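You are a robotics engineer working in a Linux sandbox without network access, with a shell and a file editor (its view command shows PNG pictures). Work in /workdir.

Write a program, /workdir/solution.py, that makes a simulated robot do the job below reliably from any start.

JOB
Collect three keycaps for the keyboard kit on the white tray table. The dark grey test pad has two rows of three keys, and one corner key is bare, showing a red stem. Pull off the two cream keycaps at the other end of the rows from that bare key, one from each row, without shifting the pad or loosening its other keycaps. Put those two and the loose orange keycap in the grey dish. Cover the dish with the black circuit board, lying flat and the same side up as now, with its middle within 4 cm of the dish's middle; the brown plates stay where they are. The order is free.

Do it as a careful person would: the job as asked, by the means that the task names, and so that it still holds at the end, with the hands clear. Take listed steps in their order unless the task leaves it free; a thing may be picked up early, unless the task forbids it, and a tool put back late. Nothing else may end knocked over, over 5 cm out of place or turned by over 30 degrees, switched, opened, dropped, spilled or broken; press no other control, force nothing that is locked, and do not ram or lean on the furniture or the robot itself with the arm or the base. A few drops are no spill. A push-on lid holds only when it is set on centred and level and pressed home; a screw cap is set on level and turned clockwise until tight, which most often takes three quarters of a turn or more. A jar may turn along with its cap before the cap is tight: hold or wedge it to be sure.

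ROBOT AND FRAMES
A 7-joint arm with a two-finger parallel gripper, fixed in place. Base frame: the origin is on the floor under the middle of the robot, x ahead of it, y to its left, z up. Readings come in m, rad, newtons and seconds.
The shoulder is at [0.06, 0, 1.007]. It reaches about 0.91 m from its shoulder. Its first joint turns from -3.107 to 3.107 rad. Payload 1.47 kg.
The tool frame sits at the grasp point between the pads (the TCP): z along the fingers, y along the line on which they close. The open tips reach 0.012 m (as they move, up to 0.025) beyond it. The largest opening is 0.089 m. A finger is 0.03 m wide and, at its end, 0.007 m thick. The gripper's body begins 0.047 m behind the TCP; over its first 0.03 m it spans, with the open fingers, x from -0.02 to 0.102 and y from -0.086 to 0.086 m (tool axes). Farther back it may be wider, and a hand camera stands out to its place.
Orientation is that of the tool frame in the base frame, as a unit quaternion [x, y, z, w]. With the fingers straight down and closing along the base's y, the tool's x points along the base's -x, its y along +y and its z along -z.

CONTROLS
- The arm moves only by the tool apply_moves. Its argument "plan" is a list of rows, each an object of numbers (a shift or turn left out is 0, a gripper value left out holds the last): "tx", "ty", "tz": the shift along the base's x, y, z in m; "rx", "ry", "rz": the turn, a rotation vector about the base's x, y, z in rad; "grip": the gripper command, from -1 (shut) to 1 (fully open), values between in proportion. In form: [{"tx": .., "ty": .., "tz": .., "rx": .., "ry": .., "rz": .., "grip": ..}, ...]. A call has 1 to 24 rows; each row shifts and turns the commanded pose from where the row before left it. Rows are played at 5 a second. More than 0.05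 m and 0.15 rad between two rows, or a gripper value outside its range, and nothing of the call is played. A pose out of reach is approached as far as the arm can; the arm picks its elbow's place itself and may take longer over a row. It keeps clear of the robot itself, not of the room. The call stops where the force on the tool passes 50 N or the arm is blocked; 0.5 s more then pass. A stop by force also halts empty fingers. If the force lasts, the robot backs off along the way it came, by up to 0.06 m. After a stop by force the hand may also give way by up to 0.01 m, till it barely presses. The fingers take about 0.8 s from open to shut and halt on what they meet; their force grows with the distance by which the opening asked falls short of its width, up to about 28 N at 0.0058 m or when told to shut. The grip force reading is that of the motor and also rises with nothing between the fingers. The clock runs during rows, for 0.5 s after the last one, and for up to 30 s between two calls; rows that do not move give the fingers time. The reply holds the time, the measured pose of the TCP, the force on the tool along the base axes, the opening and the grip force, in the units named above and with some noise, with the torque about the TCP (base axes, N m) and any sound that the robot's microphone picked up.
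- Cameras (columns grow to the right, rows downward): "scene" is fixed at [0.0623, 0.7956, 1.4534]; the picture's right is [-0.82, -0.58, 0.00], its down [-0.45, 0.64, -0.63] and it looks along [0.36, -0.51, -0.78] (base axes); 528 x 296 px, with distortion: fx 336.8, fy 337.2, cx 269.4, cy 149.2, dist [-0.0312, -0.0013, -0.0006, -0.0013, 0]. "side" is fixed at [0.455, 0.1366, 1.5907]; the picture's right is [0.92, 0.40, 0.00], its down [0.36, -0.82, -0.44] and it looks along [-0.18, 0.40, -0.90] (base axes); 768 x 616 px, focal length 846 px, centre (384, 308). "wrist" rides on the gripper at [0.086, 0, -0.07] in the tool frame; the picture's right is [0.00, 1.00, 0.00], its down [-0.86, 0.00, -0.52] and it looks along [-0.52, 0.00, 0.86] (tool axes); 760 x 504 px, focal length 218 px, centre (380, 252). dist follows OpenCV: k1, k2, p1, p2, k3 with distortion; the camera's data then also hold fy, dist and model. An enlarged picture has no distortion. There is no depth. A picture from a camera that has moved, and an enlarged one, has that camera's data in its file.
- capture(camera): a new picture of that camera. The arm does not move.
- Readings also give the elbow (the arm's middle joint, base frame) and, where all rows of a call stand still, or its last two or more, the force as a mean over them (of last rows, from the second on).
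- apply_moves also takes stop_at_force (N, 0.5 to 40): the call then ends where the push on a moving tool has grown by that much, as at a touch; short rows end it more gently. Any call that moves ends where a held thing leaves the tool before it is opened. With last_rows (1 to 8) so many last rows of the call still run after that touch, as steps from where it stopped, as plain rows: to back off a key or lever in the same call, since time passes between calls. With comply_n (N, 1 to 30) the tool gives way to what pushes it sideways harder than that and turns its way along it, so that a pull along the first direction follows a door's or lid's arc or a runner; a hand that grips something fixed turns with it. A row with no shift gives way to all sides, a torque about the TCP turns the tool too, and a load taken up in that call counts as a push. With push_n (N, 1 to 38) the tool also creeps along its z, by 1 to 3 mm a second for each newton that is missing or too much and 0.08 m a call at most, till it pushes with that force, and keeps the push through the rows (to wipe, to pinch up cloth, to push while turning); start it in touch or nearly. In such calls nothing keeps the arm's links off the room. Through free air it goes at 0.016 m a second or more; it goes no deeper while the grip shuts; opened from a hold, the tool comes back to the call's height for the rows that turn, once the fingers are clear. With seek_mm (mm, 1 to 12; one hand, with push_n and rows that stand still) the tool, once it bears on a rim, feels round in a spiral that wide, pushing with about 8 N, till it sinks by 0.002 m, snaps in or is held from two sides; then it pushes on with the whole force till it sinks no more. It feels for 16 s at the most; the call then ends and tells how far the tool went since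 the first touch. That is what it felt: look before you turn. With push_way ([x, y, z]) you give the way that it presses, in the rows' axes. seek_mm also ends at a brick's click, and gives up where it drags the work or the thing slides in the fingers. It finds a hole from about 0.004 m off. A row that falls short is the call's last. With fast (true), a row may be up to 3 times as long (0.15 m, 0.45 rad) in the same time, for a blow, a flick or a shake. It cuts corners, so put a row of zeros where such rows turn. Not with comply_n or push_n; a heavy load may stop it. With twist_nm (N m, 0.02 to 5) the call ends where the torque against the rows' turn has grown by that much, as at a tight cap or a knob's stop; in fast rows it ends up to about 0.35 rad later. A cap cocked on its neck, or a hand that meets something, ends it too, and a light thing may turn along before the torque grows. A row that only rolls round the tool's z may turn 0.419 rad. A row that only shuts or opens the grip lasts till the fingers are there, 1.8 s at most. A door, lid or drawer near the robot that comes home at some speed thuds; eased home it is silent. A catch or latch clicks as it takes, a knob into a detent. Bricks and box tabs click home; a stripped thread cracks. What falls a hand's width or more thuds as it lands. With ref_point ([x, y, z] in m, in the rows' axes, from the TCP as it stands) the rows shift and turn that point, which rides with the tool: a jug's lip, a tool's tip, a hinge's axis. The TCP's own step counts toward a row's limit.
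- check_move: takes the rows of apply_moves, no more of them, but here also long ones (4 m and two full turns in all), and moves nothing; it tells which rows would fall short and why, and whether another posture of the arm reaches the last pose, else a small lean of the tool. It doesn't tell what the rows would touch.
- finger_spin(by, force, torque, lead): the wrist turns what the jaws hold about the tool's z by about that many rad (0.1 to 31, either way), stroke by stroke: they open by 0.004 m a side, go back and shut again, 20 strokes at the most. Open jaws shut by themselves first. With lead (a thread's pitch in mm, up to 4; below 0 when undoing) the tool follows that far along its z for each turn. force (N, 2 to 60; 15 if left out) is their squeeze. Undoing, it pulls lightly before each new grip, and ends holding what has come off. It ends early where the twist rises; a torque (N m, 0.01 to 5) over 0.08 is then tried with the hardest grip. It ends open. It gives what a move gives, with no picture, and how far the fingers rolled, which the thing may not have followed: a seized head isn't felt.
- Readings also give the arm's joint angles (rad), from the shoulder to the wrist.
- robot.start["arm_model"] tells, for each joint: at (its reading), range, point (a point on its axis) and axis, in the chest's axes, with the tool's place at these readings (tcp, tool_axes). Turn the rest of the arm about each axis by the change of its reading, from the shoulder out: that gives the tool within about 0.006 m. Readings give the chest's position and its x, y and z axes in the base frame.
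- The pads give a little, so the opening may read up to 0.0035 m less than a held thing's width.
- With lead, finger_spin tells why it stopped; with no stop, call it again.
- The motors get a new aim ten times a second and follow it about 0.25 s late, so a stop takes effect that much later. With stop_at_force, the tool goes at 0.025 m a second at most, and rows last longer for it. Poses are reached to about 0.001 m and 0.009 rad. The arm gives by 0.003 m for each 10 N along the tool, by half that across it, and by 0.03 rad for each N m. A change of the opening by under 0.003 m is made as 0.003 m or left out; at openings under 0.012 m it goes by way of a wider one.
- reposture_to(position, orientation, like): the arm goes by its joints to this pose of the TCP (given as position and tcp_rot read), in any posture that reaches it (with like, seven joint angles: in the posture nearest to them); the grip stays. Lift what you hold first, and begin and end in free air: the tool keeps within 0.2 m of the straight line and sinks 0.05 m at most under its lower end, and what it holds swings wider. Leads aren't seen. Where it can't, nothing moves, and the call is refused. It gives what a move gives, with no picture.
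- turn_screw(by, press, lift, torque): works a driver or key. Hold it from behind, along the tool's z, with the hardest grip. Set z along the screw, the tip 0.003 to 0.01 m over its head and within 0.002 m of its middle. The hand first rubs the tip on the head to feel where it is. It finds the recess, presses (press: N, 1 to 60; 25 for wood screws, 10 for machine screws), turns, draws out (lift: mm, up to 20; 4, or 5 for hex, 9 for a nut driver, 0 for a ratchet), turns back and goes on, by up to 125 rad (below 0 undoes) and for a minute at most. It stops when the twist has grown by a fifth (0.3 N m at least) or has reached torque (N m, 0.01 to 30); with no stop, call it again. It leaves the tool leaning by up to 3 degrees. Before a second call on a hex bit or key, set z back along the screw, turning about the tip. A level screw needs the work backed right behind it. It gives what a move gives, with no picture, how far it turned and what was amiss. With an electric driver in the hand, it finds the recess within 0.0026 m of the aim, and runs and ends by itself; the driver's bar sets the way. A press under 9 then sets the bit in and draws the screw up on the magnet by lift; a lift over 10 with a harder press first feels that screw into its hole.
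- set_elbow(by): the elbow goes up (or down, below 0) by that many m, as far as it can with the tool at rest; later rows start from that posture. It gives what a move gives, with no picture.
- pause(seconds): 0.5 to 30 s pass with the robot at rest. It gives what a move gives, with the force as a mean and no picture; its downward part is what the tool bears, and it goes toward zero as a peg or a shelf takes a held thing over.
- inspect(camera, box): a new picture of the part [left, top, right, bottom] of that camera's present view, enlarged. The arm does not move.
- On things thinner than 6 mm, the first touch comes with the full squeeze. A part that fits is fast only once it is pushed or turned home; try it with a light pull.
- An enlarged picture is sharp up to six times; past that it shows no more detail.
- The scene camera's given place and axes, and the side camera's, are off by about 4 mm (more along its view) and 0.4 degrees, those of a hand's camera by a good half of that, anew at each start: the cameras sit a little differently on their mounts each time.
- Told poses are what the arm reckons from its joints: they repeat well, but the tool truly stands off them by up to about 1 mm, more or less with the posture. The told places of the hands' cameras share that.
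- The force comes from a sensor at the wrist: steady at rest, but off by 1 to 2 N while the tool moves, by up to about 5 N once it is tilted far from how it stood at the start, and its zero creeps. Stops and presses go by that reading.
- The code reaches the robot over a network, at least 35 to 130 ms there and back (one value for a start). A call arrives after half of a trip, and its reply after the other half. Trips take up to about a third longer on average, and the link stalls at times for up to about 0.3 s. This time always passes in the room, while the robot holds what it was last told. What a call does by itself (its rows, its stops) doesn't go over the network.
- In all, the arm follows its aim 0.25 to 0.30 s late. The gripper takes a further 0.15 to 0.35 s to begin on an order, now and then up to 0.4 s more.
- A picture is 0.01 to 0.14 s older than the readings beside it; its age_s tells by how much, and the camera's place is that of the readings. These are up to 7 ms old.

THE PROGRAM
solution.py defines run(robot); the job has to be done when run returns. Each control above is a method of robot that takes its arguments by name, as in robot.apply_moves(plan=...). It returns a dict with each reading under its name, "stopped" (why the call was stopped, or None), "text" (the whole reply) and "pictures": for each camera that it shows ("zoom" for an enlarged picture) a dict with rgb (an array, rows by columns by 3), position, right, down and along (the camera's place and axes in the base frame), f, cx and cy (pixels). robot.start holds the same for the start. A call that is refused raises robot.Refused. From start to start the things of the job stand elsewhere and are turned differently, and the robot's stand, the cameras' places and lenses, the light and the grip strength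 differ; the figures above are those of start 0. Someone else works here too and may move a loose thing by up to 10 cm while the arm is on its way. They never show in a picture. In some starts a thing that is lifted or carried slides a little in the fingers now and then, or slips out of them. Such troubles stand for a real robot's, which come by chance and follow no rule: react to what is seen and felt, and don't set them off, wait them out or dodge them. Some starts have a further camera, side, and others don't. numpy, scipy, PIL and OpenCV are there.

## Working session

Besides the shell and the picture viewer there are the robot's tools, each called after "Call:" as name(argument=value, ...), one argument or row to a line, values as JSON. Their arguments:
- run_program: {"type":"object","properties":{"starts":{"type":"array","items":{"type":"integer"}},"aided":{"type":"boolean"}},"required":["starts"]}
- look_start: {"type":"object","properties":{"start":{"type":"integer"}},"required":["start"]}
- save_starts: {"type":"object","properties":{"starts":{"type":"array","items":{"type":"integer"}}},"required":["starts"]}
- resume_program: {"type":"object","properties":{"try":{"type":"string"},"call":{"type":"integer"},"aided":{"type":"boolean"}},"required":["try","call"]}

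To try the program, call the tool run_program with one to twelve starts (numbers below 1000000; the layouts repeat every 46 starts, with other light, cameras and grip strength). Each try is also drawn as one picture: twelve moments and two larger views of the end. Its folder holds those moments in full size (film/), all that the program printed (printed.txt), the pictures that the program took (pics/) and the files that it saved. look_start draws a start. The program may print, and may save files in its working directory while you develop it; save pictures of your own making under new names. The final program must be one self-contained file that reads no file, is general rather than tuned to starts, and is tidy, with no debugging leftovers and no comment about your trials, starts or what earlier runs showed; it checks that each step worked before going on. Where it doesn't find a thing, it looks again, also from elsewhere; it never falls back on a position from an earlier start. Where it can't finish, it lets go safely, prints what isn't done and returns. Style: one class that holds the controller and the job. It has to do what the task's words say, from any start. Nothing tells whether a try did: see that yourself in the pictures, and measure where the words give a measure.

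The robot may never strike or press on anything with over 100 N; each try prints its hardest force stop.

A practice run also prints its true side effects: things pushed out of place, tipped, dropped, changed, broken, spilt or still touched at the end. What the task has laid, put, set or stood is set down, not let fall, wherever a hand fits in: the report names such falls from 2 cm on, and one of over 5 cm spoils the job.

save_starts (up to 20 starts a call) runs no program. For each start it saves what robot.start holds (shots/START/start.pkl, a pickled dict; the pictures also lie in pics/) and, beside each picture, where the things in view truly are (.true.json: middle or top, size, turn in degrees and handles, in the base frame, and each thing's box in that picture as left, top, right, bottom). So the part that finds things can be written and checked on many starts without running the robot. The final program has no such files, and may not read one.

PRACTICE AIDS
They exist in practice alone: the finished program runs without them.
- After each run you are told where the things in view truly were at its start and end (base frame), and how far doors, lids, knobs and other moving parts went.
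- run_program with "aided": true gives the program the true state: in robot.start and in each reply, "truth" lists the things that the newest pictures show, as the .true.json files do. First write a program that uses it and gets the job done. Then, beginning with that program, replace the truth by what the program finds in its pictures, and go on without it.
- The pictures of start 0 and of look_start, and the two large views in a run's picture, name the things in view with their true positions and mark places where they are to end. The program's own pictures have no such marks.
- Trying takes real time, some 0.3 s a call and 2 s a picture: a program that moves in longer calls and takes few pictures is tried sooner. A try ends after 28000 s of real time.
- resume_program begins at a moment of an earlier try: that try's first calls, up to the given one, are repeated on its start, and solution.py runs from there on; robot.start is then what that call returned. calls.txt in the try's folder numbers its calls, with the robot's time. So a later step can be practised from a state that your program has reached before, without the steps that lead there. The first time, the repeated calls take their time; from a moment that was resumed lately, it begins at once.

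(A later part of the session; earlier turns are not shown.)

```bash
cd /workdir && cat dev/sol.py
```

```text
"""Collect three keycaps in the grey dish and cover the dish with the circuit board."""
import re

import cv2
import numpy as np
from scipy.ndimage import gaussian_filter, gaussian_filter1d
from scipy.optimize import least_squares, minimize
from scipy.spatial.transform import Rotation

UP = np.array([0.0, 0.0, 1.0])
FINGERS_DOWN = Rotation.from_quat([0, 1, 0, 0])
FULL_OPENING = 0.0888
FINGER_WIDTH, FINGER_THICKNESS = 0.030, 0.007

# Shapes in metres, each in its own frame. Heights count from the tray's floor.
TRAY_HALF, TRAY_RIM_WIDTH, TRAY_RIM_HEIGHT = np.array([0.190, 0.245]), 0.012, 0.015
DISH_HALF, DISH_WALL, DISH_HEIGHT, DISH_FLOOR = np.array([0.056, 0.046]), 0.007, 0.018, 0.004
BOARD_WIDTH, BOARD_THICKNESS, BOARD_HEIGHT = 0.076, 0.0016, 0.0076
BOARD_OUTLINE = np.array([
    (93.3, -38), (93.3, -20.3), (89, -20.3), (89, -0.5), (79.8, -0.5), (79.8, 18.3), (51, 18.3),
    (51, 38), (-66, 38), (-66, 18.8), (-51.7, 11.5), (-51.7, -0.3), (-79.5, -0.3),
    (-79.5, -19.5), (-93.3, -19.5), (-93.3, -38)]) / 1000
PLATES_HALF = np.array([0.095, 0.043])
CAP_WIDTH, CAP_TOP_WIDTH, CAP_HEIGHT = 0.018, 0.014, 0.009

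# The pad's frame lies amid the key tops, with x along the rows towards the bare key.
KEY_PITCH, KEY_HEIGHT, PAD_HEIGHT = 0.01905, 0.0135, 0.0165
PAD_HALF, PAD_MIDDLE = np.array([0.05, 0.05]), np.array([0.0, 0.0255, 0.0])
END_KEYS = np.array([(-1, -0.5), (-1, 0.5)]) * KEY_PITCH
OTHER_KEYS = np.array([(0, -0.5), (0, 0.5), (1, 0.5)]) * KEY_PITCH
BARE_KEY = np.array([1, -0.5]) * KEY_PITCH
LOOSE_RISE, LEAN = 0.002, np.radians(28)
LEAD_MIDDLE, LEAD_HALF, LEAD_HEIGHT = np.array([0.005, 0.14, 0.0]), np.array([0.03, 0.06]), 0.052


class KeycapJob:
    """The controller, the vision and the steps of the job."""

    def __init__(self, robot):
        self.robot = robot
        self.reading = robot.start
        wrist = self.as_view(robot.start["pictures"]["wrist"])
        self.mount = (self.rotation.inv().apply(wrist["position"] - self.position),
                      self.rotation.inv().as_matrix() @ self.view_axes(wrist))
        self.lens = {key: wrist[key] for key in ("f", "cx", "cy")}
        self.picture_size = wrist["rgb"].shape[1::-1]
        self.camera_fix = np.zeros(6)
        self.level = None
        self.tray = self.plates = self.board = self.dish = self.pad = None
        self.grasp = self.free_force = None
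        self.pad_is_whole, self.loose_caps = True, 0
        self.asked = FULL_OPENING
        self.in_dish = []

    # ------------------------------------------------------------------ geometry

    @staticmethod
    def wrap(angle, period=2 * np.pi):
        return (angle + period / 2) % period - period / 2

    @staticmethod
    def yawed(angle):
        cos, sin = np.cos(angle), np.sin(angle)
        return np.array([[cos, -sin, 0], [sin, cos, 0], [0, 0, 1]])

    @staticmethod
    def yaw_of(axes):
        return np.arctan2(axes[1, 0], axes[0, 0])

    @staticmethod
    def tilt_of(axes):
        return np.arccos(np.clip(axes[2, 2], -1, 1))

    @staticmethod
    def lifted(points, height=0.0):
        """Plane points with a third coordinate."""
        points = np.asarray(points, float)[..., :2]
        return np.concatenate([points, np.full(points.shape[:-1] + (1,), height)], -1)

    @staticmethod
    def rounded_box(half, radius):
        corners = []
        for quarter, sign in enumerate([(1, 1), (-1, 1), (-1, -1), (1, -1)]):
            angle = (quarter + np.linspace(0, 1, 4)) * np.pi / 2
            corners.append((half - radius) * sign + radius * np.c_[np.cos(angle), np.sin(angle)])
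        return np.vstack(corners)

    @staticmethod
    def along_outline(outline, spacing):
        """Evenly spread points of an anticlockwise polygon and their outward normals."""
        points, normals = [], []
        for start, end in zip(outline, np.roll(outline, -1, 0)):
            side, length = end - start, np.linalg.norm(end - start)
            count = max(1, round(length / spacing))
            points.append(start + (np.arange(count)[:, None] + 0.5) / count * side)
            normals.append(np.tile([side[1] / length, -side[0] / length], (count, 1)))
        return np.vstack(points), np.vstack(normals)

    @staticmethod
    def box_distance(points, pose, half):
        """Distance from a rectangle as seen from above, negative inside it."""
        beyond = np.abs((points[..., :2] - pose[0][:2]) @ pose[1][:2, :2]) - half
        return np.linalg.norm(np.maximum(beyond, 0), axis=-1) + np.minimum(beyond.max(-1), 0)

    @staticmethod
    def grid(middle, half, spacing, axes=np.eye(3)):
        steps = np.arange(-round(half / spacing), round(half / spacing) + 1) * spacing
        return middle + steps[None, :, None] * axes[:, 0] + steps[:, None, None] * axes[:, 1]

    @staticmethod
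    def tip_reach(opening):
        """How far the fingertips stand beyond the TCP; they swing on links."""
        return np.sqrt(0.055 ** 2 - (opening / 2 - 0.009) ** 2) - 0.030039

    # -------------------------------------------------------------------- motion

    @property
    def position(self):
        return np.array(self.reading["position"])

    @property
    def rotation(self):
        return Rotation.from_quat(self.reading["tcp_rot"])

    @property
    def opening(self):
        return self.reading["gripper_width"]

    @property
    def heading(self):
        return self.yaw_of((self.rotation * FINGERS_DOWN.inv()).as_matrix())

    @property
    def tips(self):
        return self.position + self.rotation.apply(UP) * self.tip_reach(self.opening)

    @property
    def holding(self):
        return self.opening > self.asked + 0.0008 and self.reading["gripper_force"] > 1.5

    @staticmethod
    def tool(axes):
        """Fingers down on a frame and closing along its y; the camera is on its -x side."""
        return Rotation.from_matrix(axes) * FINGERS_DOWN

    @staticmethod
    def row(shift=(0, 0, 0), turn=(0, 0, 0)):
        return dict(zip(("tx", "ty", "tz", "rx", "ry", "rz"), map(float, (*shift, *turn))))

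    def play(self, rows, **options):
        """Play any number of rows. Returns why they were stopped, or None."""
        for first in range(0, len(rows), 24):
            self.reading = self.robot.apply_moves(plan=rows[first:first + 24], **options)
            for sound in re.findall("pop|snap", str(self.reading.get("heard"))):
                self.loose_caps += 1 if sound == "pop" else -1
            if self.reading["stopped"]:
                break
        return self.reading["stopped"]

    def set_opening(self, opening):
        command = float(np.clip(2 * opening / FULL_OPENING - 1, -1, 1))
        self.asked = opening
        self.play([{"grip": command}, self.row()])

    def force(self):
        """The mean force on the resting tool."""
        self.reading = self.robot.pause(seconds=0.5)
        return np.array(self.reading["mean force"])

    def overreach(self, position, pointing=-UP, margin=0.008):
        """How far a place lies beyond what the arm reaches with its fingers pointing so."""
        to_shoulder = self.shoulder() - position + 0.247 * pointing
        along = to_shoulder @ pointing
        return np.hypot(along, np.linalg.norm(to_shoulder - along * pointing) - 0.076) - 0.6488 + margin

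    def shoulder(self):
        return np.array(self.robot.start["chest position"]) + [0.06, 0, 0]

    def within_reach(self, position):
        outward = self.lifted(position - self.shoulder())
        return position - outward / np.linalg.norm(outward) * max(self.overreach(position, margin=0.02), 0)

    def wrist_turn(self, position, heading):
        """The turn to a heading that keeps the last joint in its range, and what it costs."""
        before, after = (np.arctan2(*(place - self.shoulder())[1::-1])
                         for place in (self.position, position))
        joint = self.reading["joint angles"][6] + self.wrap(after - before)
        turns = self.wrap(heading - self.heading) + 2 * np.pi * np.arange(-1, 2)
        costs = np.abs(turns) + 60 * np.maximum(np.abs(joint - turns) - 2.85, 0)
        return turns[np.argmin(costs)], costs.min()

    def easiest(self, position, axes, count=2):
        """Of a frame's equivalent turns about its z, the one the wrist takes most easily."""
        choices = [axes @ self.yawed(2 * np.pi * k / count) for k in range(count)]
        return min(choices, key=lambda choice: self.wrist_turn(position, self.yaw_of(choice))[1])

    def move(self, position, rotation=None, step=0.04, tolerance=0.003, guarded=False):
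        """Go straight to a pose. Returns whether it was reached with no touch and nothing lost."""
        rotation = self.rotation if rotation is None else rotation
        heading = self.yaw_of((rotation * FINGERS_DOWN.inv()).as_matrix())
        held, free = self.holding, np.array(self.reading["ft_force"])
        for attempt in range(4):
            shift, change = position - self.position, rotation * self.rotation.inv()
            slack = tolerance if attempt < 2 else max(tolerance, 0.0015)
            if np.linalg.norm(shift) < slack and change.magnitude() < max(4 * slack, 0.01):
                return True
            turn = (self.wrist_turn(position, heading)[0] if change.magnitude() > 0.05
                    else self.wrap(heading - self.heading))
            lean = (Rotation.from_rotvec(-turn * UP) * change).as_rotvec()
            count = int(max(np.linalg.norm(shift) / step,
                            (abs(turn) + np.linalg.norm(lean)) / 0.14)) + 1
            path = [Rotation.from_rotvec(turn * part * UP) * Rotation.from_rotvec(lean * part)
                    for part in np.linspace(0, 1, count + 1)]
            stop = self.play([self.row(shift / count, (after * before.inv()).as_rotvec())
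                              for before, after in zip(path, path[1:])] + [self.row()],
                             **({"stop_at_force": 4.0} if guarded else {}))
            if self.met_something(stop) or (held and not self.holding):
                return False
            if (free - self.reading["ft_force"]) @ shift > 5 * np.linalg.norm(shift):
                return False
        return (np.linalg.norm(position - self.position) < 0.004
                and (rotation * self.rotation.inv()).magnitude() < 0.04)

    @staticmethod
    def met_something(stop):
        return bool(stop) and "left the tool" not in stop

    def pivot(self, point, turn, shift, count):
        """Turn the tool about a point and shift it, in several rows."""
        arm, step, rows = point - self.position, Rotation.from_rotvec(turn / count), []
        for _ in range(count):
            rows.append(self.row(arm - step.apply(arm) + shift / count, turn / count))
            arm = step.apply(arm)
        self.play(rows)

    def travel(self, position, rotation):
        """Go to a pose with an empty hand: up first, and over everything on the tray."""
        height = max(self.level + 0.085, position[2])
        if self.position[2] < self.level + 0.08:
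            self.move(self.within_reach(self.lifted(self.position, self.level + 0.085)))
        arrived = self.move(self.within_reach(self.lifted(position, height)), rotation)
        return self.move(position, rotation) if position[2] < height else arrived

    def feel(self, direction, distance, step, force=3.0):
        """Advance until something is touched. Returns whether it was."""
        goal = self.position @ direction + distance
        for attempt in range(4):
            left = goal - self.position @ direction
            if left < step:
                break
            count = int(np.ceil(left / step))
            stop = self.play([self.row(direction * left / count)] * count, stop_at_force=force)
            if self.met_something(stop):
                return True
            if not stop:
                break
        return False

    def touch_down(self, surface, normal=UP, doubt=0.004):
        """Lower the tips onto a surface. Returns how far above it they met something."""
        if not self.feel(-normal, (self.tips - surface) @ normal - doubt, 0.002):
            self.feel(-normal, 2 * doubt + 0.001, 0.0006)
        return (self.tips - surface) @ normal

    # ------------------------------------------------------------------ pictures

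    @staticmethod
    def as_view(picture):
        view = {key: np.array(value) if isinstance(value, (list, tuple)) else value
                for key, value in picture.items()}
        view["clear"] = np.ones(view["rgb"].shape[:2], np.uint8)
        return view

    @staticmethod
    def view_axes(view):
        return np.array([view["right"], view["down"], view["along"]]).T

    def corrected(self, view, fix):
        """A view with its camera shifted and turned, in the camera's own axes."""
        axes = self.view_axes(view)
        right, down, along = (axes @ Rotation.from_rotvec(fix[3:]).as_matrix()).T
        return dict(view, position=view["position"] + axes @ fix[:3],
                    right=right, down=down, along=along)

    def project(self, view, points):
        local = (points - view["position"]) @ self.view_axes(view)
        x, y = np.moveaxis(local[..., :2] / np.maximum(local[..., 2:], 0.005), -1, 0)
        if view.get("dist") is not None:
            k1, k2, p1, p2, k3 = view["dist"]
            square = np.minimum(x * x + y * y, 2.0)
            gain = 1 + k1 * square + k2 * square ** 2 + k3 * square ** 3
            x, y = (x * gain + 2 * p1 * x * y + p2 * (square + 2 * x * x),
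                    y * gain + 2 * p2 * x * y + p1 * (square + 2 * y * y))
        return np.stack([view["f"] * x + view["cx"], view.get("fy", view["f"]) * y + view["cy"]], -1)

    def onto_plane(self, view, pixels, pose):
        """Where the rays through pixels of an undistorted view meet a frame's xy plane."""
        rays = self.lifted((pixels - [view["cx"], view["cy"]]) / view["f"], 1.0)
        rays, eye = rays @ self.view_axes(view).T @ pose[1], (view["position"] - pose[0]) @ pose[1]
        return eye[..., :2] - rays[..., :2] * eye[..., 2:] / rays[..., 2:]

    def sample(self, view, points):
        """The colours at a table of points, and which of the points the view shows."""
        image = view["rgb"].astype(np.float32)
        pixels = (self.project(view, points) - 0.5).astype(np.float32)
        stride = np.median(np.linalg.norm(np.diff(pixels, axis=1), axis=-1))
        if stride > 1.3:
            image = cv2.GaussianBlur(image, (0, 0), 0.4 * min(stride, 4))
        return (cv2.remap(image, pixels, None, cv2.INTER_LINEAR, borderMode=cv2.BORDER_REPLICATE),
                cv2.remap(view["clear"], pixels, None, cv2.INTER_NEAREST) > 0)

    def hide(self, view, points):
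        """Mark the part of a view behind a convex body as not seen."""
        pixels = np.clip(self.project(view, points), -20000, 20000).astype(np.int32)
        cv2.fillConvexPoly(view["clear"], cv2.convexHull(pixels), 0)

    def look(self, point=None, radius=None):
< truncated lines 319-947 >
...HALF) < -0.003
        blots = (colour > max(0.6 * np.percentile(colour, 98) + 0.1, 0.6)).astype(np.uint8)
        blots = cv2.morphologyEx(blots, cv2.MORPH_OPEN, np.ones((5, 5), np.uint8))
        contours = cv2.findContours(blots, cv2.RETR_EXTERNAL, cv2.CHAIN_APPROX_SIMPLE)[0]
        if not contours:
            return None
        blot = cv2.drawContours(np.zeros_like(blots), [max(contours, key=cv2.contourArea)], 0, 1, -1) > 0
        overlap, foot, yaw = self.fit_cap(view, places, blot, floor)
        return (foot, yaw) if overlap > 0.65 else None

    def plan_grasp(self, foot, yaw, others, failed):
        """The grasp nearest to square and centred that leaves room for the fingers."""
        best = (np.inf,)
        for quarter in range(4):
            effort = 0.3 * self.wrist_turn(foot, yaw + quarter * np.pi / 2)[1]
            for skew in np.radians(np.arange(-45, 46, 5)):
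                axes = self.yawed(yaw + quarter * np.pi / 2 + skew)
                opening = CAP_WIDTH * (np.cos(skew) + abs(np.sin(skew))) + 0.008
                for offset in np.arange(-0.01, 0.0101, 0.002):
                    place = foot + offset * axes[:, 0]
                    room = self.clearance(place + self.finger_prints(opening) @ axes.T, foot[2], others).min()
                    cost = (effort + 12 * abs(skew) + 400 * abs(offset) + 5000 * max(0.003 - room, 0)
                            + 100 * max(0.01 - room, 0) + 5000 * max(self.overreach(place + 0.025 * UP), 0))
                    cost += sum(20 for spot, turn in failed if np.linalg.norm(spot - place) < 0.005
                                and abs(self.wrap(turn - self.yaw_of(axes), np.pi)) < 0.3)
                    if cost < best[0]:
                        best = (cost, place, axes, opening)
        return best[1:]

    def pick_cap(self, near, measure, failed):
        """Pick up the loose cap near a place. Returns whether it hangs in the fingers."""
        view = self.view_from_above(near, 0.07, 0.06)
        self.fit_tray(view)
        cap = measure(view, near)
        for _ in range(3):
            if cap is None:
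                return False
            place, axes, opening = self.plan_grasp(*cap, [], failed)
            self.set_opening(0.06)
            if not self.travel(self.lifted(place, self.carry_height() + 0.03), self.tool(axes)):
                failed.append((place, self.yaw_of(axes)))
                return False
            planned, cap = cap, measure(self.look(cap[0], 0.045), cap[0])
            if cap is not None and np.linalg.norm(cap[0] - planned[0]) < 0.004:
                break
        else:
            return False
        failed.append((place, self.yaw_of(axes)))
        place = place + axes[:, 1] * ((cap[0] - planned[0]) @ axes[:, 1])
        self.set_opening(opening)
        above = place + (0.022 + self.tip_reach(opening)) * UP
        if not self.move(above, self.tool(axes), 0.01, 0.0007, guarded=True) or self.touch_down(place) > 0.006:
            return False
        self.play([self.row(0.0005 * UP)])
        self.set_opening(0.008)
        if not self.holding:
            self.set_opening(opening)
            return False
        self.move(self.lifted(self.position, self.carry_height() + self.tip_reach(self.opening)), step=0.008)
        return self.holding

    def plan_release(self, opening):
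        """The free place in the dish, in its own frame, and the tool's axes for letting go there."""
        middle, frame = self.dish
        others = [middle + frame @ spot for spot in self.in_dish]
        footprint = np.vstack([self.finger_prints(opening), self.finger_prints(0)])
        best = (np.inf,)
        for quarter in range(4):
            axes = frame @ self.yawed(quarter * np.pi / 2)
            effort = self.wrist_turn(middle, self.yaw_of(axes))[1]
            for spot in self.grid(np.zeros(3), 0.036, 0.003).reshape(-1, 3):
                place = middle + frame @ spot
                room = self.clearance(place + footprint @ axes.T, self.level + DISH_FLOOR, others).min()
                cost = (effort + 2000 * max(0.009 - room, 0) + 5000 * max(self.overreach(place + 0.03 * UP), 0)
                        - (0 if others else 60 * np.linalg.norm(spot)))
                if cost < best[0] and self.box_distance(place, self.dish, DISH_HALF) < -0.015:
                    best = (cost, spot, axes)
        return best[1:]

    def carry(self, place, axes):
        """Take a held cap to above a place, low unless the pad's cord and plug are in the way."""
        height = self.carry_height()
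        if self.pad:
            lead = self.pad[0] + self.pad[1] @ LEAD_MIDDLE, self.pad[1]
            if self.box_distance(np.linspace(self.position, place, 30), lead, LEAD_HALF).min() < 0.015:
                height = max(height, self.level + LEAD_HEIGHT + 0.006)
        height += self.tip_reach(self.opening)
        self.move(self.lifted(self.position, height), step=0.01)
        return self.holding and self.move(self.lifted(place, height), self.tool(axes), step=0.025)

    def put_in_dish(self):
        """Carry the held cap to the dish and set it down. Returns the last place of the cap."""
        release = self.opening + 0.007
        for attempt in range(5):
            spot, axes = self.plan_release(release)
            arrived = self.carry(self.dish[0] + self.dish[1] @ spot, axes)
            if not self.holding:
                return self.tips
            drift = self.track_dish(self.views_of_dish())
            if drift is None:
                self.move(self.position, self.tool(self.yawed(self.heading + np.pi)))
                drift = self.track_dish([self.look()])
            if arrived and drift is not None and drift < 0.006:
                break
        self.touch_down(self.lifted(self.position, self.level + DISH_FLOOR), doubt=0.008)
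        self.set_opening(release)
        self.move(self.position + 0.03 * UP, step=0.01)
        return self.tips

    # ----------------------------------------------------------------- the board

    def measure_board(self):
        """Measure the board's whole pose from two sides. Returns whether it was seen well."""
        middle, axes = self.board
        axes = self.easiest(middle, self.yawed(self.yaw_of(axes)))
        views = []
        for side in sorted((1, -1), key=lambda side: side * axes[:, 1] @ (middle - self.position)):
            place = middle + 0.02 * axes[:, 0] + side * 0.04 * axes[:, 1] + 0.12 * UP
            self.travel(self.within_reach(place), self.tool(axes))
            views.append(self.look(middle, 0.125))
        score, pose = self.spot_board(views[1], middle, 0.04, 0.002, self.level + np.array([0.005, 0.018]))
        if score < 0.55:
            return False
        for _ in range(3):
            agreement, pose = self.fit_board(views, pose, may_tilt=True)
        if agreement > 0.6:
            self.board = pose
        return agreement > 0.6

    def find_board(self):
        if self.measure_board():
            return True
        for view in self.surveys():
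            score, pose = self.spot_board(view, self.tray[0], 0.2, 0.003, self.level + np.array([0.005, 0.018]))
            if score > 0.65:
                self.board = pose
                if self.measure_board():
                    return True
        return False

    def lift_board(self, along):
        """Pinch the board by its long edges and lift it off the plates. Returns whether it is held.

        The hand leans a little: one finger comes down on the ledge that the plates leave along the
        straight edge, the other passes the plates and takes the stepped edge with its whole face.
        """
        middle, axes = self.board
        if self.tilt_of(axes) < np.radians(2):
            axes = self.yawed(self.yaw_of(axes))
        lengthwise, across, normal = axes.T
        spot, lean = middle + along * lengthwise, np.radians(2)
        rotation = self.tool(self.easiest(spot, axes))
        self.set_opening(0.06)
        if not self.travel(spot + (0.025 + self.tip_reach(0.06)) * normal, rotation):
            return False
        view = self.look()
        agreement, pose = self.fit_board([view], (middle, axes))
        if agreement < 0.6 or np.linalg.norm((pose[0] - middle)[:2]) > 0.004:
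            return False
        self.track_dish([view])
        self.move(spot + (0.008 + self.tip_reach(0.06)) * normal, rotation, step=0.01)
        error = self.touch_down(spot, normal)
        self.play([self.row(0.004 * normal)])
        if abs(error) > 0.0045:
            return False
        middle, spot = middle + error * normal, spot + error * normal
        rotation = Rotation.from_rotvec(-lean * lengthwise) * rotation
        tips = spot + 0.003 * across - (0.0006 + FULL_OPENING / 2 * np.tan(lean)) * normal
        self.set_opening(FULL_OPENING)
        self.move(tips + 0.005 * normal - self.tip_reach(FULL_OPENING) * rotation.apply(UP), rotation, 0.003, 0.0006)
        if self.feel(-normal, (self.tips - tips) @ normal, 0.0008):
            return False
        self.set_opening(BOARD_WIDTH - 0.008)
        if not self.holds_board():
            self.set_opening(FULL_OPENING)
            return False
        middle = middle + ((self.tips - middle) @ across) * across
        self.grasp = self.rotation.inv().apply(middle - self.position), self.rotation.inv().as_matrix() @ axes
        rise = max(self.level + DISH_HEIGHT + 0.008 - self.tips[2], 0.006)
        self.play([self.row(rise * part * UP) for part in (0.15, 0.25, 0.3, 0.3)])
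        return self.holds_board()

    def holds_board(self):
        return abs(self.opening - BOARD_WIDTH) < 0.003

    def held_board(self):
        return self.position + self.rotation.apply(self.grasp[0]), self.rotation.as_matrix() @ self.grasp[1]

    def plan_cover(self, axes):
        """Where to grip a board along its length, where to lay its middle, and how it is turned there."""
        middle, frame = self.dish
        frame = frame @ self.yawed(np.pi * (frame[:, 0] @ axes[:, 0] < 0))
        height = self.level + DISH_HEIGHT + 0.025
        points = self.lifted(self.along_outline(BOARD_OUTLINE, 0.01)[0])

        def cost(choice):
            along, shift = choice
            place = middle + shift * frame[:, 0]
            room = self.clearance(place + points @ frame.T, self.level + DISH_HEIGHT, []).min()
            return (abs(along - 0.003) + abs(shift) + 10 * max(0.004 - room, 0)
                    + 20 * max(self.overreach(self.lifted(place + along * frame[:, 0], height)), 0))

        grips = np.arange(-0.045, 0.036, 0.004) if self.grasp is None else [-self.grasp[0] @ self.grasp[1][:, 0]]
        along, shift = min(((along, shift) for along in grips for shift in np.arange(-0.021, 0.022, 0.003)), key=cost)
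        return along, middle + shift * frame[:, 0], frame

    def lay_board(self):
        """Carry the board just above the rim and set it down on the dish."""
        for _ in range(4):
            along, place, frame = self.plan_cover(self.held_board()[1])
            rotation = Rotation.from_matrix(frame @ self.grasp[1].T)
            self.move(self.lifted(place - rotation.apply(self.grasp[0]), self.position[2]), rotation, step=0.02)
            self.board = self.held_board()
            if not self.holds_board():
                return
            drift = self.track_dish(self.views_of_dish())
            if drift is None or drift < 0.01:
                break
        self.feel(-UP, self.tips[2] - self.level - DISH_HEIGHT + 0.006, 0.0015)
        self.board = self.held_board()
        self.set_opening(BOARD_WIDTH + 0.006)
        self.move(self.position + 0.02 * UP, step=0.005)

    def dish_is_covered(self):
        middle, axes = self.board
        return (np.linalg.norm((middle - self.dish[0])[:2]) < 0.032 and self.tilt_of(axes) < np.radians(3)
                and abs(middle[2] - self.dish[0][2] - BOARD_THICKNESS) < 0.004)

    # ------------------------------------------------------------------- the job

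    def deliver(self):
        """Put the held cap in the dish. Returns whether the dish then holds one more."""
        before = len(self.in_dish)
        self.put_in_dish()
        return self.find_dish() and len(self.in_dish) > before

    def collect_cream_caps(self):
        failed = []
        for attempt in range(9):
            view = self.find_pad()
            if view is None:
                return False
            capped = self.capped_ends(view)
            if not capped:
                return True
            if self.loose_caps < 2:
                self.loosen_caps()
                continue
            failed.append(self.choose_key(capped, failed))
            if self.pull_cap(failed[-1], len(capped) == 2):
                self.deliver()
        return False

    def collect_orange_cap(self):
        failed = []
        for attempt in range(6):
            near = next((place for place in map(self.spot_orange, self.surveys()) if place is not None), None)
            if near is None:
                return False
            if self.box_distance(near, self.dish, DISH_HALF) < 0:
                return True
            if self.pick_cap(near, self.measure_orange, failed) and self.deliver():
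                return True
        return False

    def cover_dish(self):
        for attempt in range(5):
            self.grasp = None
            if not self.find_board():
                return False
            if attempt:
                self.track_dish(self.views_of_dish())
                if self.dish_is_covered():
                    return True
            if self.lift_board(self.plan_cover(self.board[1])[0]):
                self.lay_board()
        return False

    def work(self):
        """Do the steps of the job. Returns what is left undone, or None."""
        if not self.find_tray():
            return "the tray with the circuit board was not found"
        if self.find_pad() is None:
            return "the test pad was not found"
        if self.measure_board():
            self.plates, self.level = self.board, self.board[0][2] - BOARD_HEIGHT
        if not self.find_dish():
            return "the dish was not found"
        if not self.collect_cream_caps():
            return "the two cream keycaps are not both off the pad"
        if not self.collect_orange_cap():
            return "the orange keycap is not in the dish"
        if len(self.in_dish) < 3:
            return "the dish does not hold all three keycaps"
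        if not self.cover_dish():
            return "the board does not lie flat on the middle of the dish"
        return None

    def withdraw(self):
        if self.level is not None:
            self.move(self.within_reach(self.lifted(self.position, max(self.level + 0.2, self.position[2]))))

    def run(self):
        undone = self.work()
        self.withdraw()
        print(f"Not done: {undone}." if undone else "Done.")


def run(robot):
    KeycapJob(robot).run()
```

```bash
cd /workdir && cat dev/hook.py dev/build.sh dev/x8.py dev/lg.sh dev/ed.py dev/off.py; sh dev/lg.sh 050_start0 | head -80
```

```text
# ======================= practice-only logging =======================
import time as _time, traceback as _tb
_LOG = open("log.txt", "w")
def _fmt(v):
    if isinstance(v, dict): return "view" if "rgb" in v else str(list(v))
    if isinstance(v, Rotation): return "R(%.0f,tilt %.1f)" % (np.degrees(KeycapJob.yaw_of((v*FINGERS_DOWN.inv()).as_matrix())), np.degrees(KeycapJob.tilt_of((v*FINGERS_DOWN.inv()).as_matrix())))
    if isinstance(v, np.ndarray):
        if v.shape == (3, 3): return "A(%.1f,tilt %.1f)" % (np.degrees(KeycapJob.yaw_of(v)), np.degrees(KeycapJob.tilt_of(v)))
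        return str(np.round(v, 4).tolist()) if v.size < 8 else "arr%s" % (v.shape,)
    if isinstance(v, (tuple, list)): return "(" + ",".join(_fmt(x) for x in v[:8]) + ")"
    if isinstance(v, (float, np.floating)): return "%.4f" % v
    return str(v)[:40]
class _Spy:
    WATCH = ("orange keycap", "grey test dish", "black circuit board", "six-key test pad", "keycap one", "keycap four", "keycap two", "keycap five", "brown stepped plate")
    def __init__(s, robot):
        s._r = robot; s.start = dict(robot.start)
        if "wrist" not in (s.start.get("pictures") or {}): s.start["pictures"] = {c: robot.capture(camera=c)["pictures"][c] for c in ("wrist", "scene")}
        s.start.setdefault("chest position", [0, 0, 1.0069])
        s.Refused = robot.Refused; s.n = 0; s.T = {}; s.see(robot.start)
    def see(s, o):
        for t in o.get("truth", []) or []:
            if t["name"] in s.WATCH and "centre" in t and not ("plate" in t["name"] and t["centre"][2] < 0.7425):
                v = (t["centre"], t.get("yaw"), t.get("tilt")); old = s.T.get(t["name"])
                if old is None or np.abs(np.subtract(old[0], v[0])).max() > 0.0011 or abs((old[2] or 0)-(v[2] or 0)) > 1:
                    print("      TRUTH", t["name"], v, file=_LOG); s.T[t["name"]] = v
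    def __getattr__(s, name):
        f = getattr(s._r, name)
        def call(**kw):
            o = f(**kw); s.n += 1
            if "position" in o:
                print("    #%d %s%s t%.0f p%s F%s M%s w%.4f g%.0f j7 %.2f%s%s" % (s.n, name[:5], len(kw.get("plan", [])) or "", o["clock"], o["position"], o.get("mean force", o["ft_force"]), o["wrist_torque"], o["gripper_width"], o["gripper_force"], o["joint angles"][6],
                      " STOP " + o["stopped"][:60] if o["stopped"] else "", "".join(" SOUND %s" % v for k, v in o.items() if "sound" in k or "heard" in k)), file=_LOG, flush=True)
            else: print("    #%d %s %s" % (s.n, name, kw), file=_LOG, flush=True)
            s.see(o); return o
        return call
def _trace(name):
    f = getattr(KeycapJob, name)
    def g(self, *a, **k):
        r = f(self, *a, **k); print("%s -> %s" % (name, _fmt(r)), file=_LOG, flush=True); return r
    setattr(KeycapJob, name, g)
for _n in """match_outline fit_outline spot_pad fit_pad measure_pad capped_ends track_pad choose_key loosen_caps lower_to_keys pinch_cap draw_cap_off pull_cap spot_orange fit_cap plan_grasp pick_cap plan_release
 put_in_dish track_dish touch_down measure_board lift_board plan_cover lay_board dish_is_covered find_tray dish_contents find_dish deliver carry""".split():
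    if hasattr(KeycapJob, _n): _trace(_n)
def run(robot):
    job = KeycapJob(_Spy(robot))
    try: globals().get("_main", KeycapJob.run)(job)
    except Exception: print("".join(l for l in _tb.format_exc().splitlines(True) if "solution.py" in l or not l.startswith(" ")))
    print("t=%.0f calls=%d level=%s" % (job.reading["clock"], job.robot.n, job.level))
#!/bin/sh
# usage: build.sh [extra.py]  -> solution.py with logging
cd /workdir; cat dev/sol.py dev/hook.py $1 > solution.py; python3 -m py_compile solution.py && echo built

def _state(job):
    job.robot.T.clear(); job.robot.see(job.robot.capture(camera="wrist")); T = job.robot.T
    z0 = T["keycap two"][0]
    return " ".join("%s z%.0f t%s" % (n.split()[-1], 1000 * (np.subtract(T[n][0], z0) @ job.pad[1][:, 2]), T[n][2]) for n in ("keycap one", "keycap four", "keycap five") if n in T) + " pad %s %s" % (T["six-key test pad"][0], T["six-key test pad"][1])
def _main(job):
    job.find_tray(); job.find_pad()
    if job.measure_board(): job.plates, job.level = job.board, job.board[0][2] - BOARD_HEIGHT
    job.find_dish(); failed = []
    for attempt in range(7):
        capped = job.capped_ends(job.find_pad()); line = _state(job)
        if not capped: print(line); break
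        if job.loose_caps < 2:
            job.loosen_caps(); print(line, "-> loosen", job.loose_caps); continue
        failed.append(job.choose_key(capped, failed))
        ok = job.pull_cap(failed[-1], len(capped) == 2); name = "keycap one" if failed[-1][1] > 0 else "keycap four"
        line += " -> pull %s ok%d w%.1f g%.0f" % (name[7:], ok, 1000 * job.opening, job.reading["gripper_force"])
        if ok: line += " deliver%d t%s" % (job.deliver(), job.robot.T[name][2])
        print(line)
#!/bin/sh
# usage: lg.sh run [from_call to_call]  : compact log
r=$(ls -d /workdir/runs/$1* | tail -1)
if [ -z "$2" ]; then awk '/^    #/{n=$1; if ($0 ~ /SOUND|left the tool/) {s=$0; sub(/.*(SOUND|STOP)/,"",s); print "   " n " " substr(s,1,50)}; next} /^match_outline|^fit_outline/{next} {print n, $0}' $r/log.txt | cut -c1-170
else awk -v a=$2 -v b=$3 '/^    #/{n=substr($1,2)+0} n>=a && n<=b' $r/log.txt | sed 's/stopped in row/row/; s/the force on the tool changed by as much/touch/' | cut -c1-190; fi
class Ed:
    def __init__(e,p='/workdir/dev/sol.py'): e.p=p; e.s=open(p).read()
    def sub(e,a,b,new):
        i=e.s.index(a); j=e.s.index(b,i+1); e.s=e.s[:i]+new+e.s[j:]
    def rep(e,a,new):
        assert e.s.count(a)==1,(a,e.s.count(a)); e.s=e.s.replace(a,new)
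    def save(e): open(e.p,'w').write(e.s)
import sys,time,types; sys.path.insert(0,'/workdir/dev')
from dat import *
from common import load,pic
from sol import *
np.set_printoptions(suppress=True,precision=4,linewidth=200)
def job(i=0):
    s,T=load(i); return KeycapJob(types.SimpleNamespace(start=s))
       TRUTH keycap four ([0.466, 0.493, 0.767], -78.0, 7)
       TRUTH keycap one ([0.484, 0.497, 0.769], -78.0, 7)
       TRUTH orange keycap ([0.349, 0.373, 0.744], 158.0, 0)
       TRUTH black circuit board ([0.286, 0.518, 0.747], -90.0, 0)
       TRUTH grey test dish ([0.397, 0.504, 0.749], -93.0, 0)
       TRUTH six-key test pad ([0.505, 0.482, 0.757], -78.0, 7)
       TRUTH keycap five ([0.47, 0.474, 0.767], -78.0, 7)
       TRUTH keycap two ([0.488, 0.478, 0.769], -78.0, 7)
       TRUTH brown stepped plate ([0.286, 0.516, 0.744], -90.0, 0)
#3 find_tray -> True
#6 spot_pad -> ([0.4815, 0.4765, 0.7702],A(-75.0,tilt 0.0))
#14 fit_pad -> (0.0001,([0.4788, 0.4755, 0.7752],A(-77.5,tilt 7.6)),[-0.0012, -0.0021, -0.0012, -0.0025, -0.0037, -0.0012])
#19 touch_down -> -0.0046
#21 measure_pad -> True
#28 measure_board -> True
#32 track_dish -> 0.0000
#32 dish_contents -> ()
#32 find_dish -> True
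#35 track_pad -> True
#35 capped_ends -> ([-0.019, -0.0095],[-0.019, 0.0095])
#36       TRUTH keycap four ([0.466, 0.493, 0.767], -78.0, 6)
#36       TRUTH keycap one ([0.484, 0.497, 0.769], -78.0, 6)
#36       TRUTH orange keycap ([0.349, 0.373, 0.744], 158.0, 0)
#36       TRUTH black circuit board ([0.286, 0.518, 0.747], -90.0, 0)
#36       TRUTH grey test dish ([0.397, 0.504, 0.749], -93.0, 0)
#36       TRUTH six-key test pad ([0.505, 0.482, 0.757], -78.0, 6)
#36       TRUTH keycap two ([0.488, 0.478, 0.769], -78.0, 6)
#36       TRUTH keycap five ([0.47, 0.474, 0.767], -78.0, 6)
#36       TRUTH brown stepped plate ([0.286, 0.516, 0.744], -90.0, 0)
#39 track_pad -> True
#42 lower_to_keys -> [0.4751, 0.5018, 0.7575]
#44 touch_down -> 0.0038
#45 loosen_caps -> None
#49 track_pad -> True
#49 capped_ends -> ([-0.019, -0.0095],[-0.019, 0.0095])
#50       TRUTH keycap four ([0.466, 0.493, 0.767], -78.0, 6)
#50       TRUTH keycap one ([0.484, 0.497, 0.769], -78.0, 6)
#50       TRUTH orange keycap ([0.349, 0.373, 0.744], 158.0, 0)
#50       TRUTH black circuit board ([0.286, 0.518, 0.747], -90.0, 0)
#50       TRUTH grey test dish ([0.397, 0.504, 0.749], -93.0, 0)
#50       TRUTH six-key test pad ([0.505, 0.482, 0.757], -78.0, 6)
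#50       TRUTH keycap two ([0.488, 0.478, 0.769], -78.0, 6)
#50       TRUTH keycap five ([0.47, 0.474, 0.767], -78.0, 6)
#50       TRUTH brown stepped plate ([0.286, 0.516, 0.744], -90.0, 0)
#53 track_pad -> True
#56 lower_to_keys -> [0.4752, 0.5018, 0.7575]
#58 touch_down -> 0.0038
#59 loosen_caps -> None
#63 track_pad -> True
#63 capped_ends -> ([-0.019, -0.0095],[-0.019, 0.0095])
#64       TRUTH keycap four ([0.466, 0.493, 0.767], -78.0, 6)
#64       TRUTH keycap one ([0.484, 0.497, 0.769], -78.0, 6)
#64       TRUTH orange keycap ([0.349, 0.373, 0.744], 158.0, 0)
#64       TRUTH black circuit board ([0.286, 0.518, 0.747], -90.0, 0)
#64       TRUTH grey test dish ([0.397, 0.504, 0.749], -93.0, 0)
#64       TRUTH six-key test pad ([0.505, 0.482, 0.757], -78.0, 6)
#64       TRUTH keycap two ([0.488, 0.478, 0.769], -78.0, 6)
#64       TRUTH keycap five ([0.47, 0.474, 0.767], -78.0, 6)
#64       TRUTH brown stepped plate ([0.286, 0.516, 0.744], -90.0, 0)
#67 track_pad -> True
#69 lower_to_keys -> [0.4749, 0.502, 0.7575]
#71 touch_down -> 0.0041
#72 loosen_caps -> None
#76 track_pad -> True
#76 capped_ends -> ([-0.019, -0.0095],[-0.019, 0.0095])
#77       TRUTH keycap four ([0.466, 0.493, 0.767], -78.0, 6)
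#77       TRUTH keycap one ([0.484, 0.497, 0.769], -78.0, 6)
#77       TRUTH orange keycap ([0.349, 0.373, 0.744], 158.0, 0)
#77       TRUTH black circuit board ([0.286, 0.518, 0.747], -90.0, 0)
#77       TRUTH grey test dish ([0.397, 0.504, 0.749], -93.0, 0)
#77       TRUTH six-key test pad ([0.505, 0.482, 0.757], -78.0, 6)
#77       TRUTH keycap two ([0.488, 0.478, 0.769], -78.0, 6)
#77       TRUTH keycap five ([0.47, 0.474, 0.767], -78.0, 6)
#77       TRUTH brown stepped plate ([0.286, 0.516, 0.744], -90.0, 0)
#80 track_pad -> True
#83 lower_to_keys -> [0.4752, 0.502, 0.7575]
#85 touch_down -> 0.0040
#86 loosen_caps -> None
#90 track_pad -> True
#90 capped_ends -> ([-0.019, -0.0095],[-0.019, 0.0095])
```

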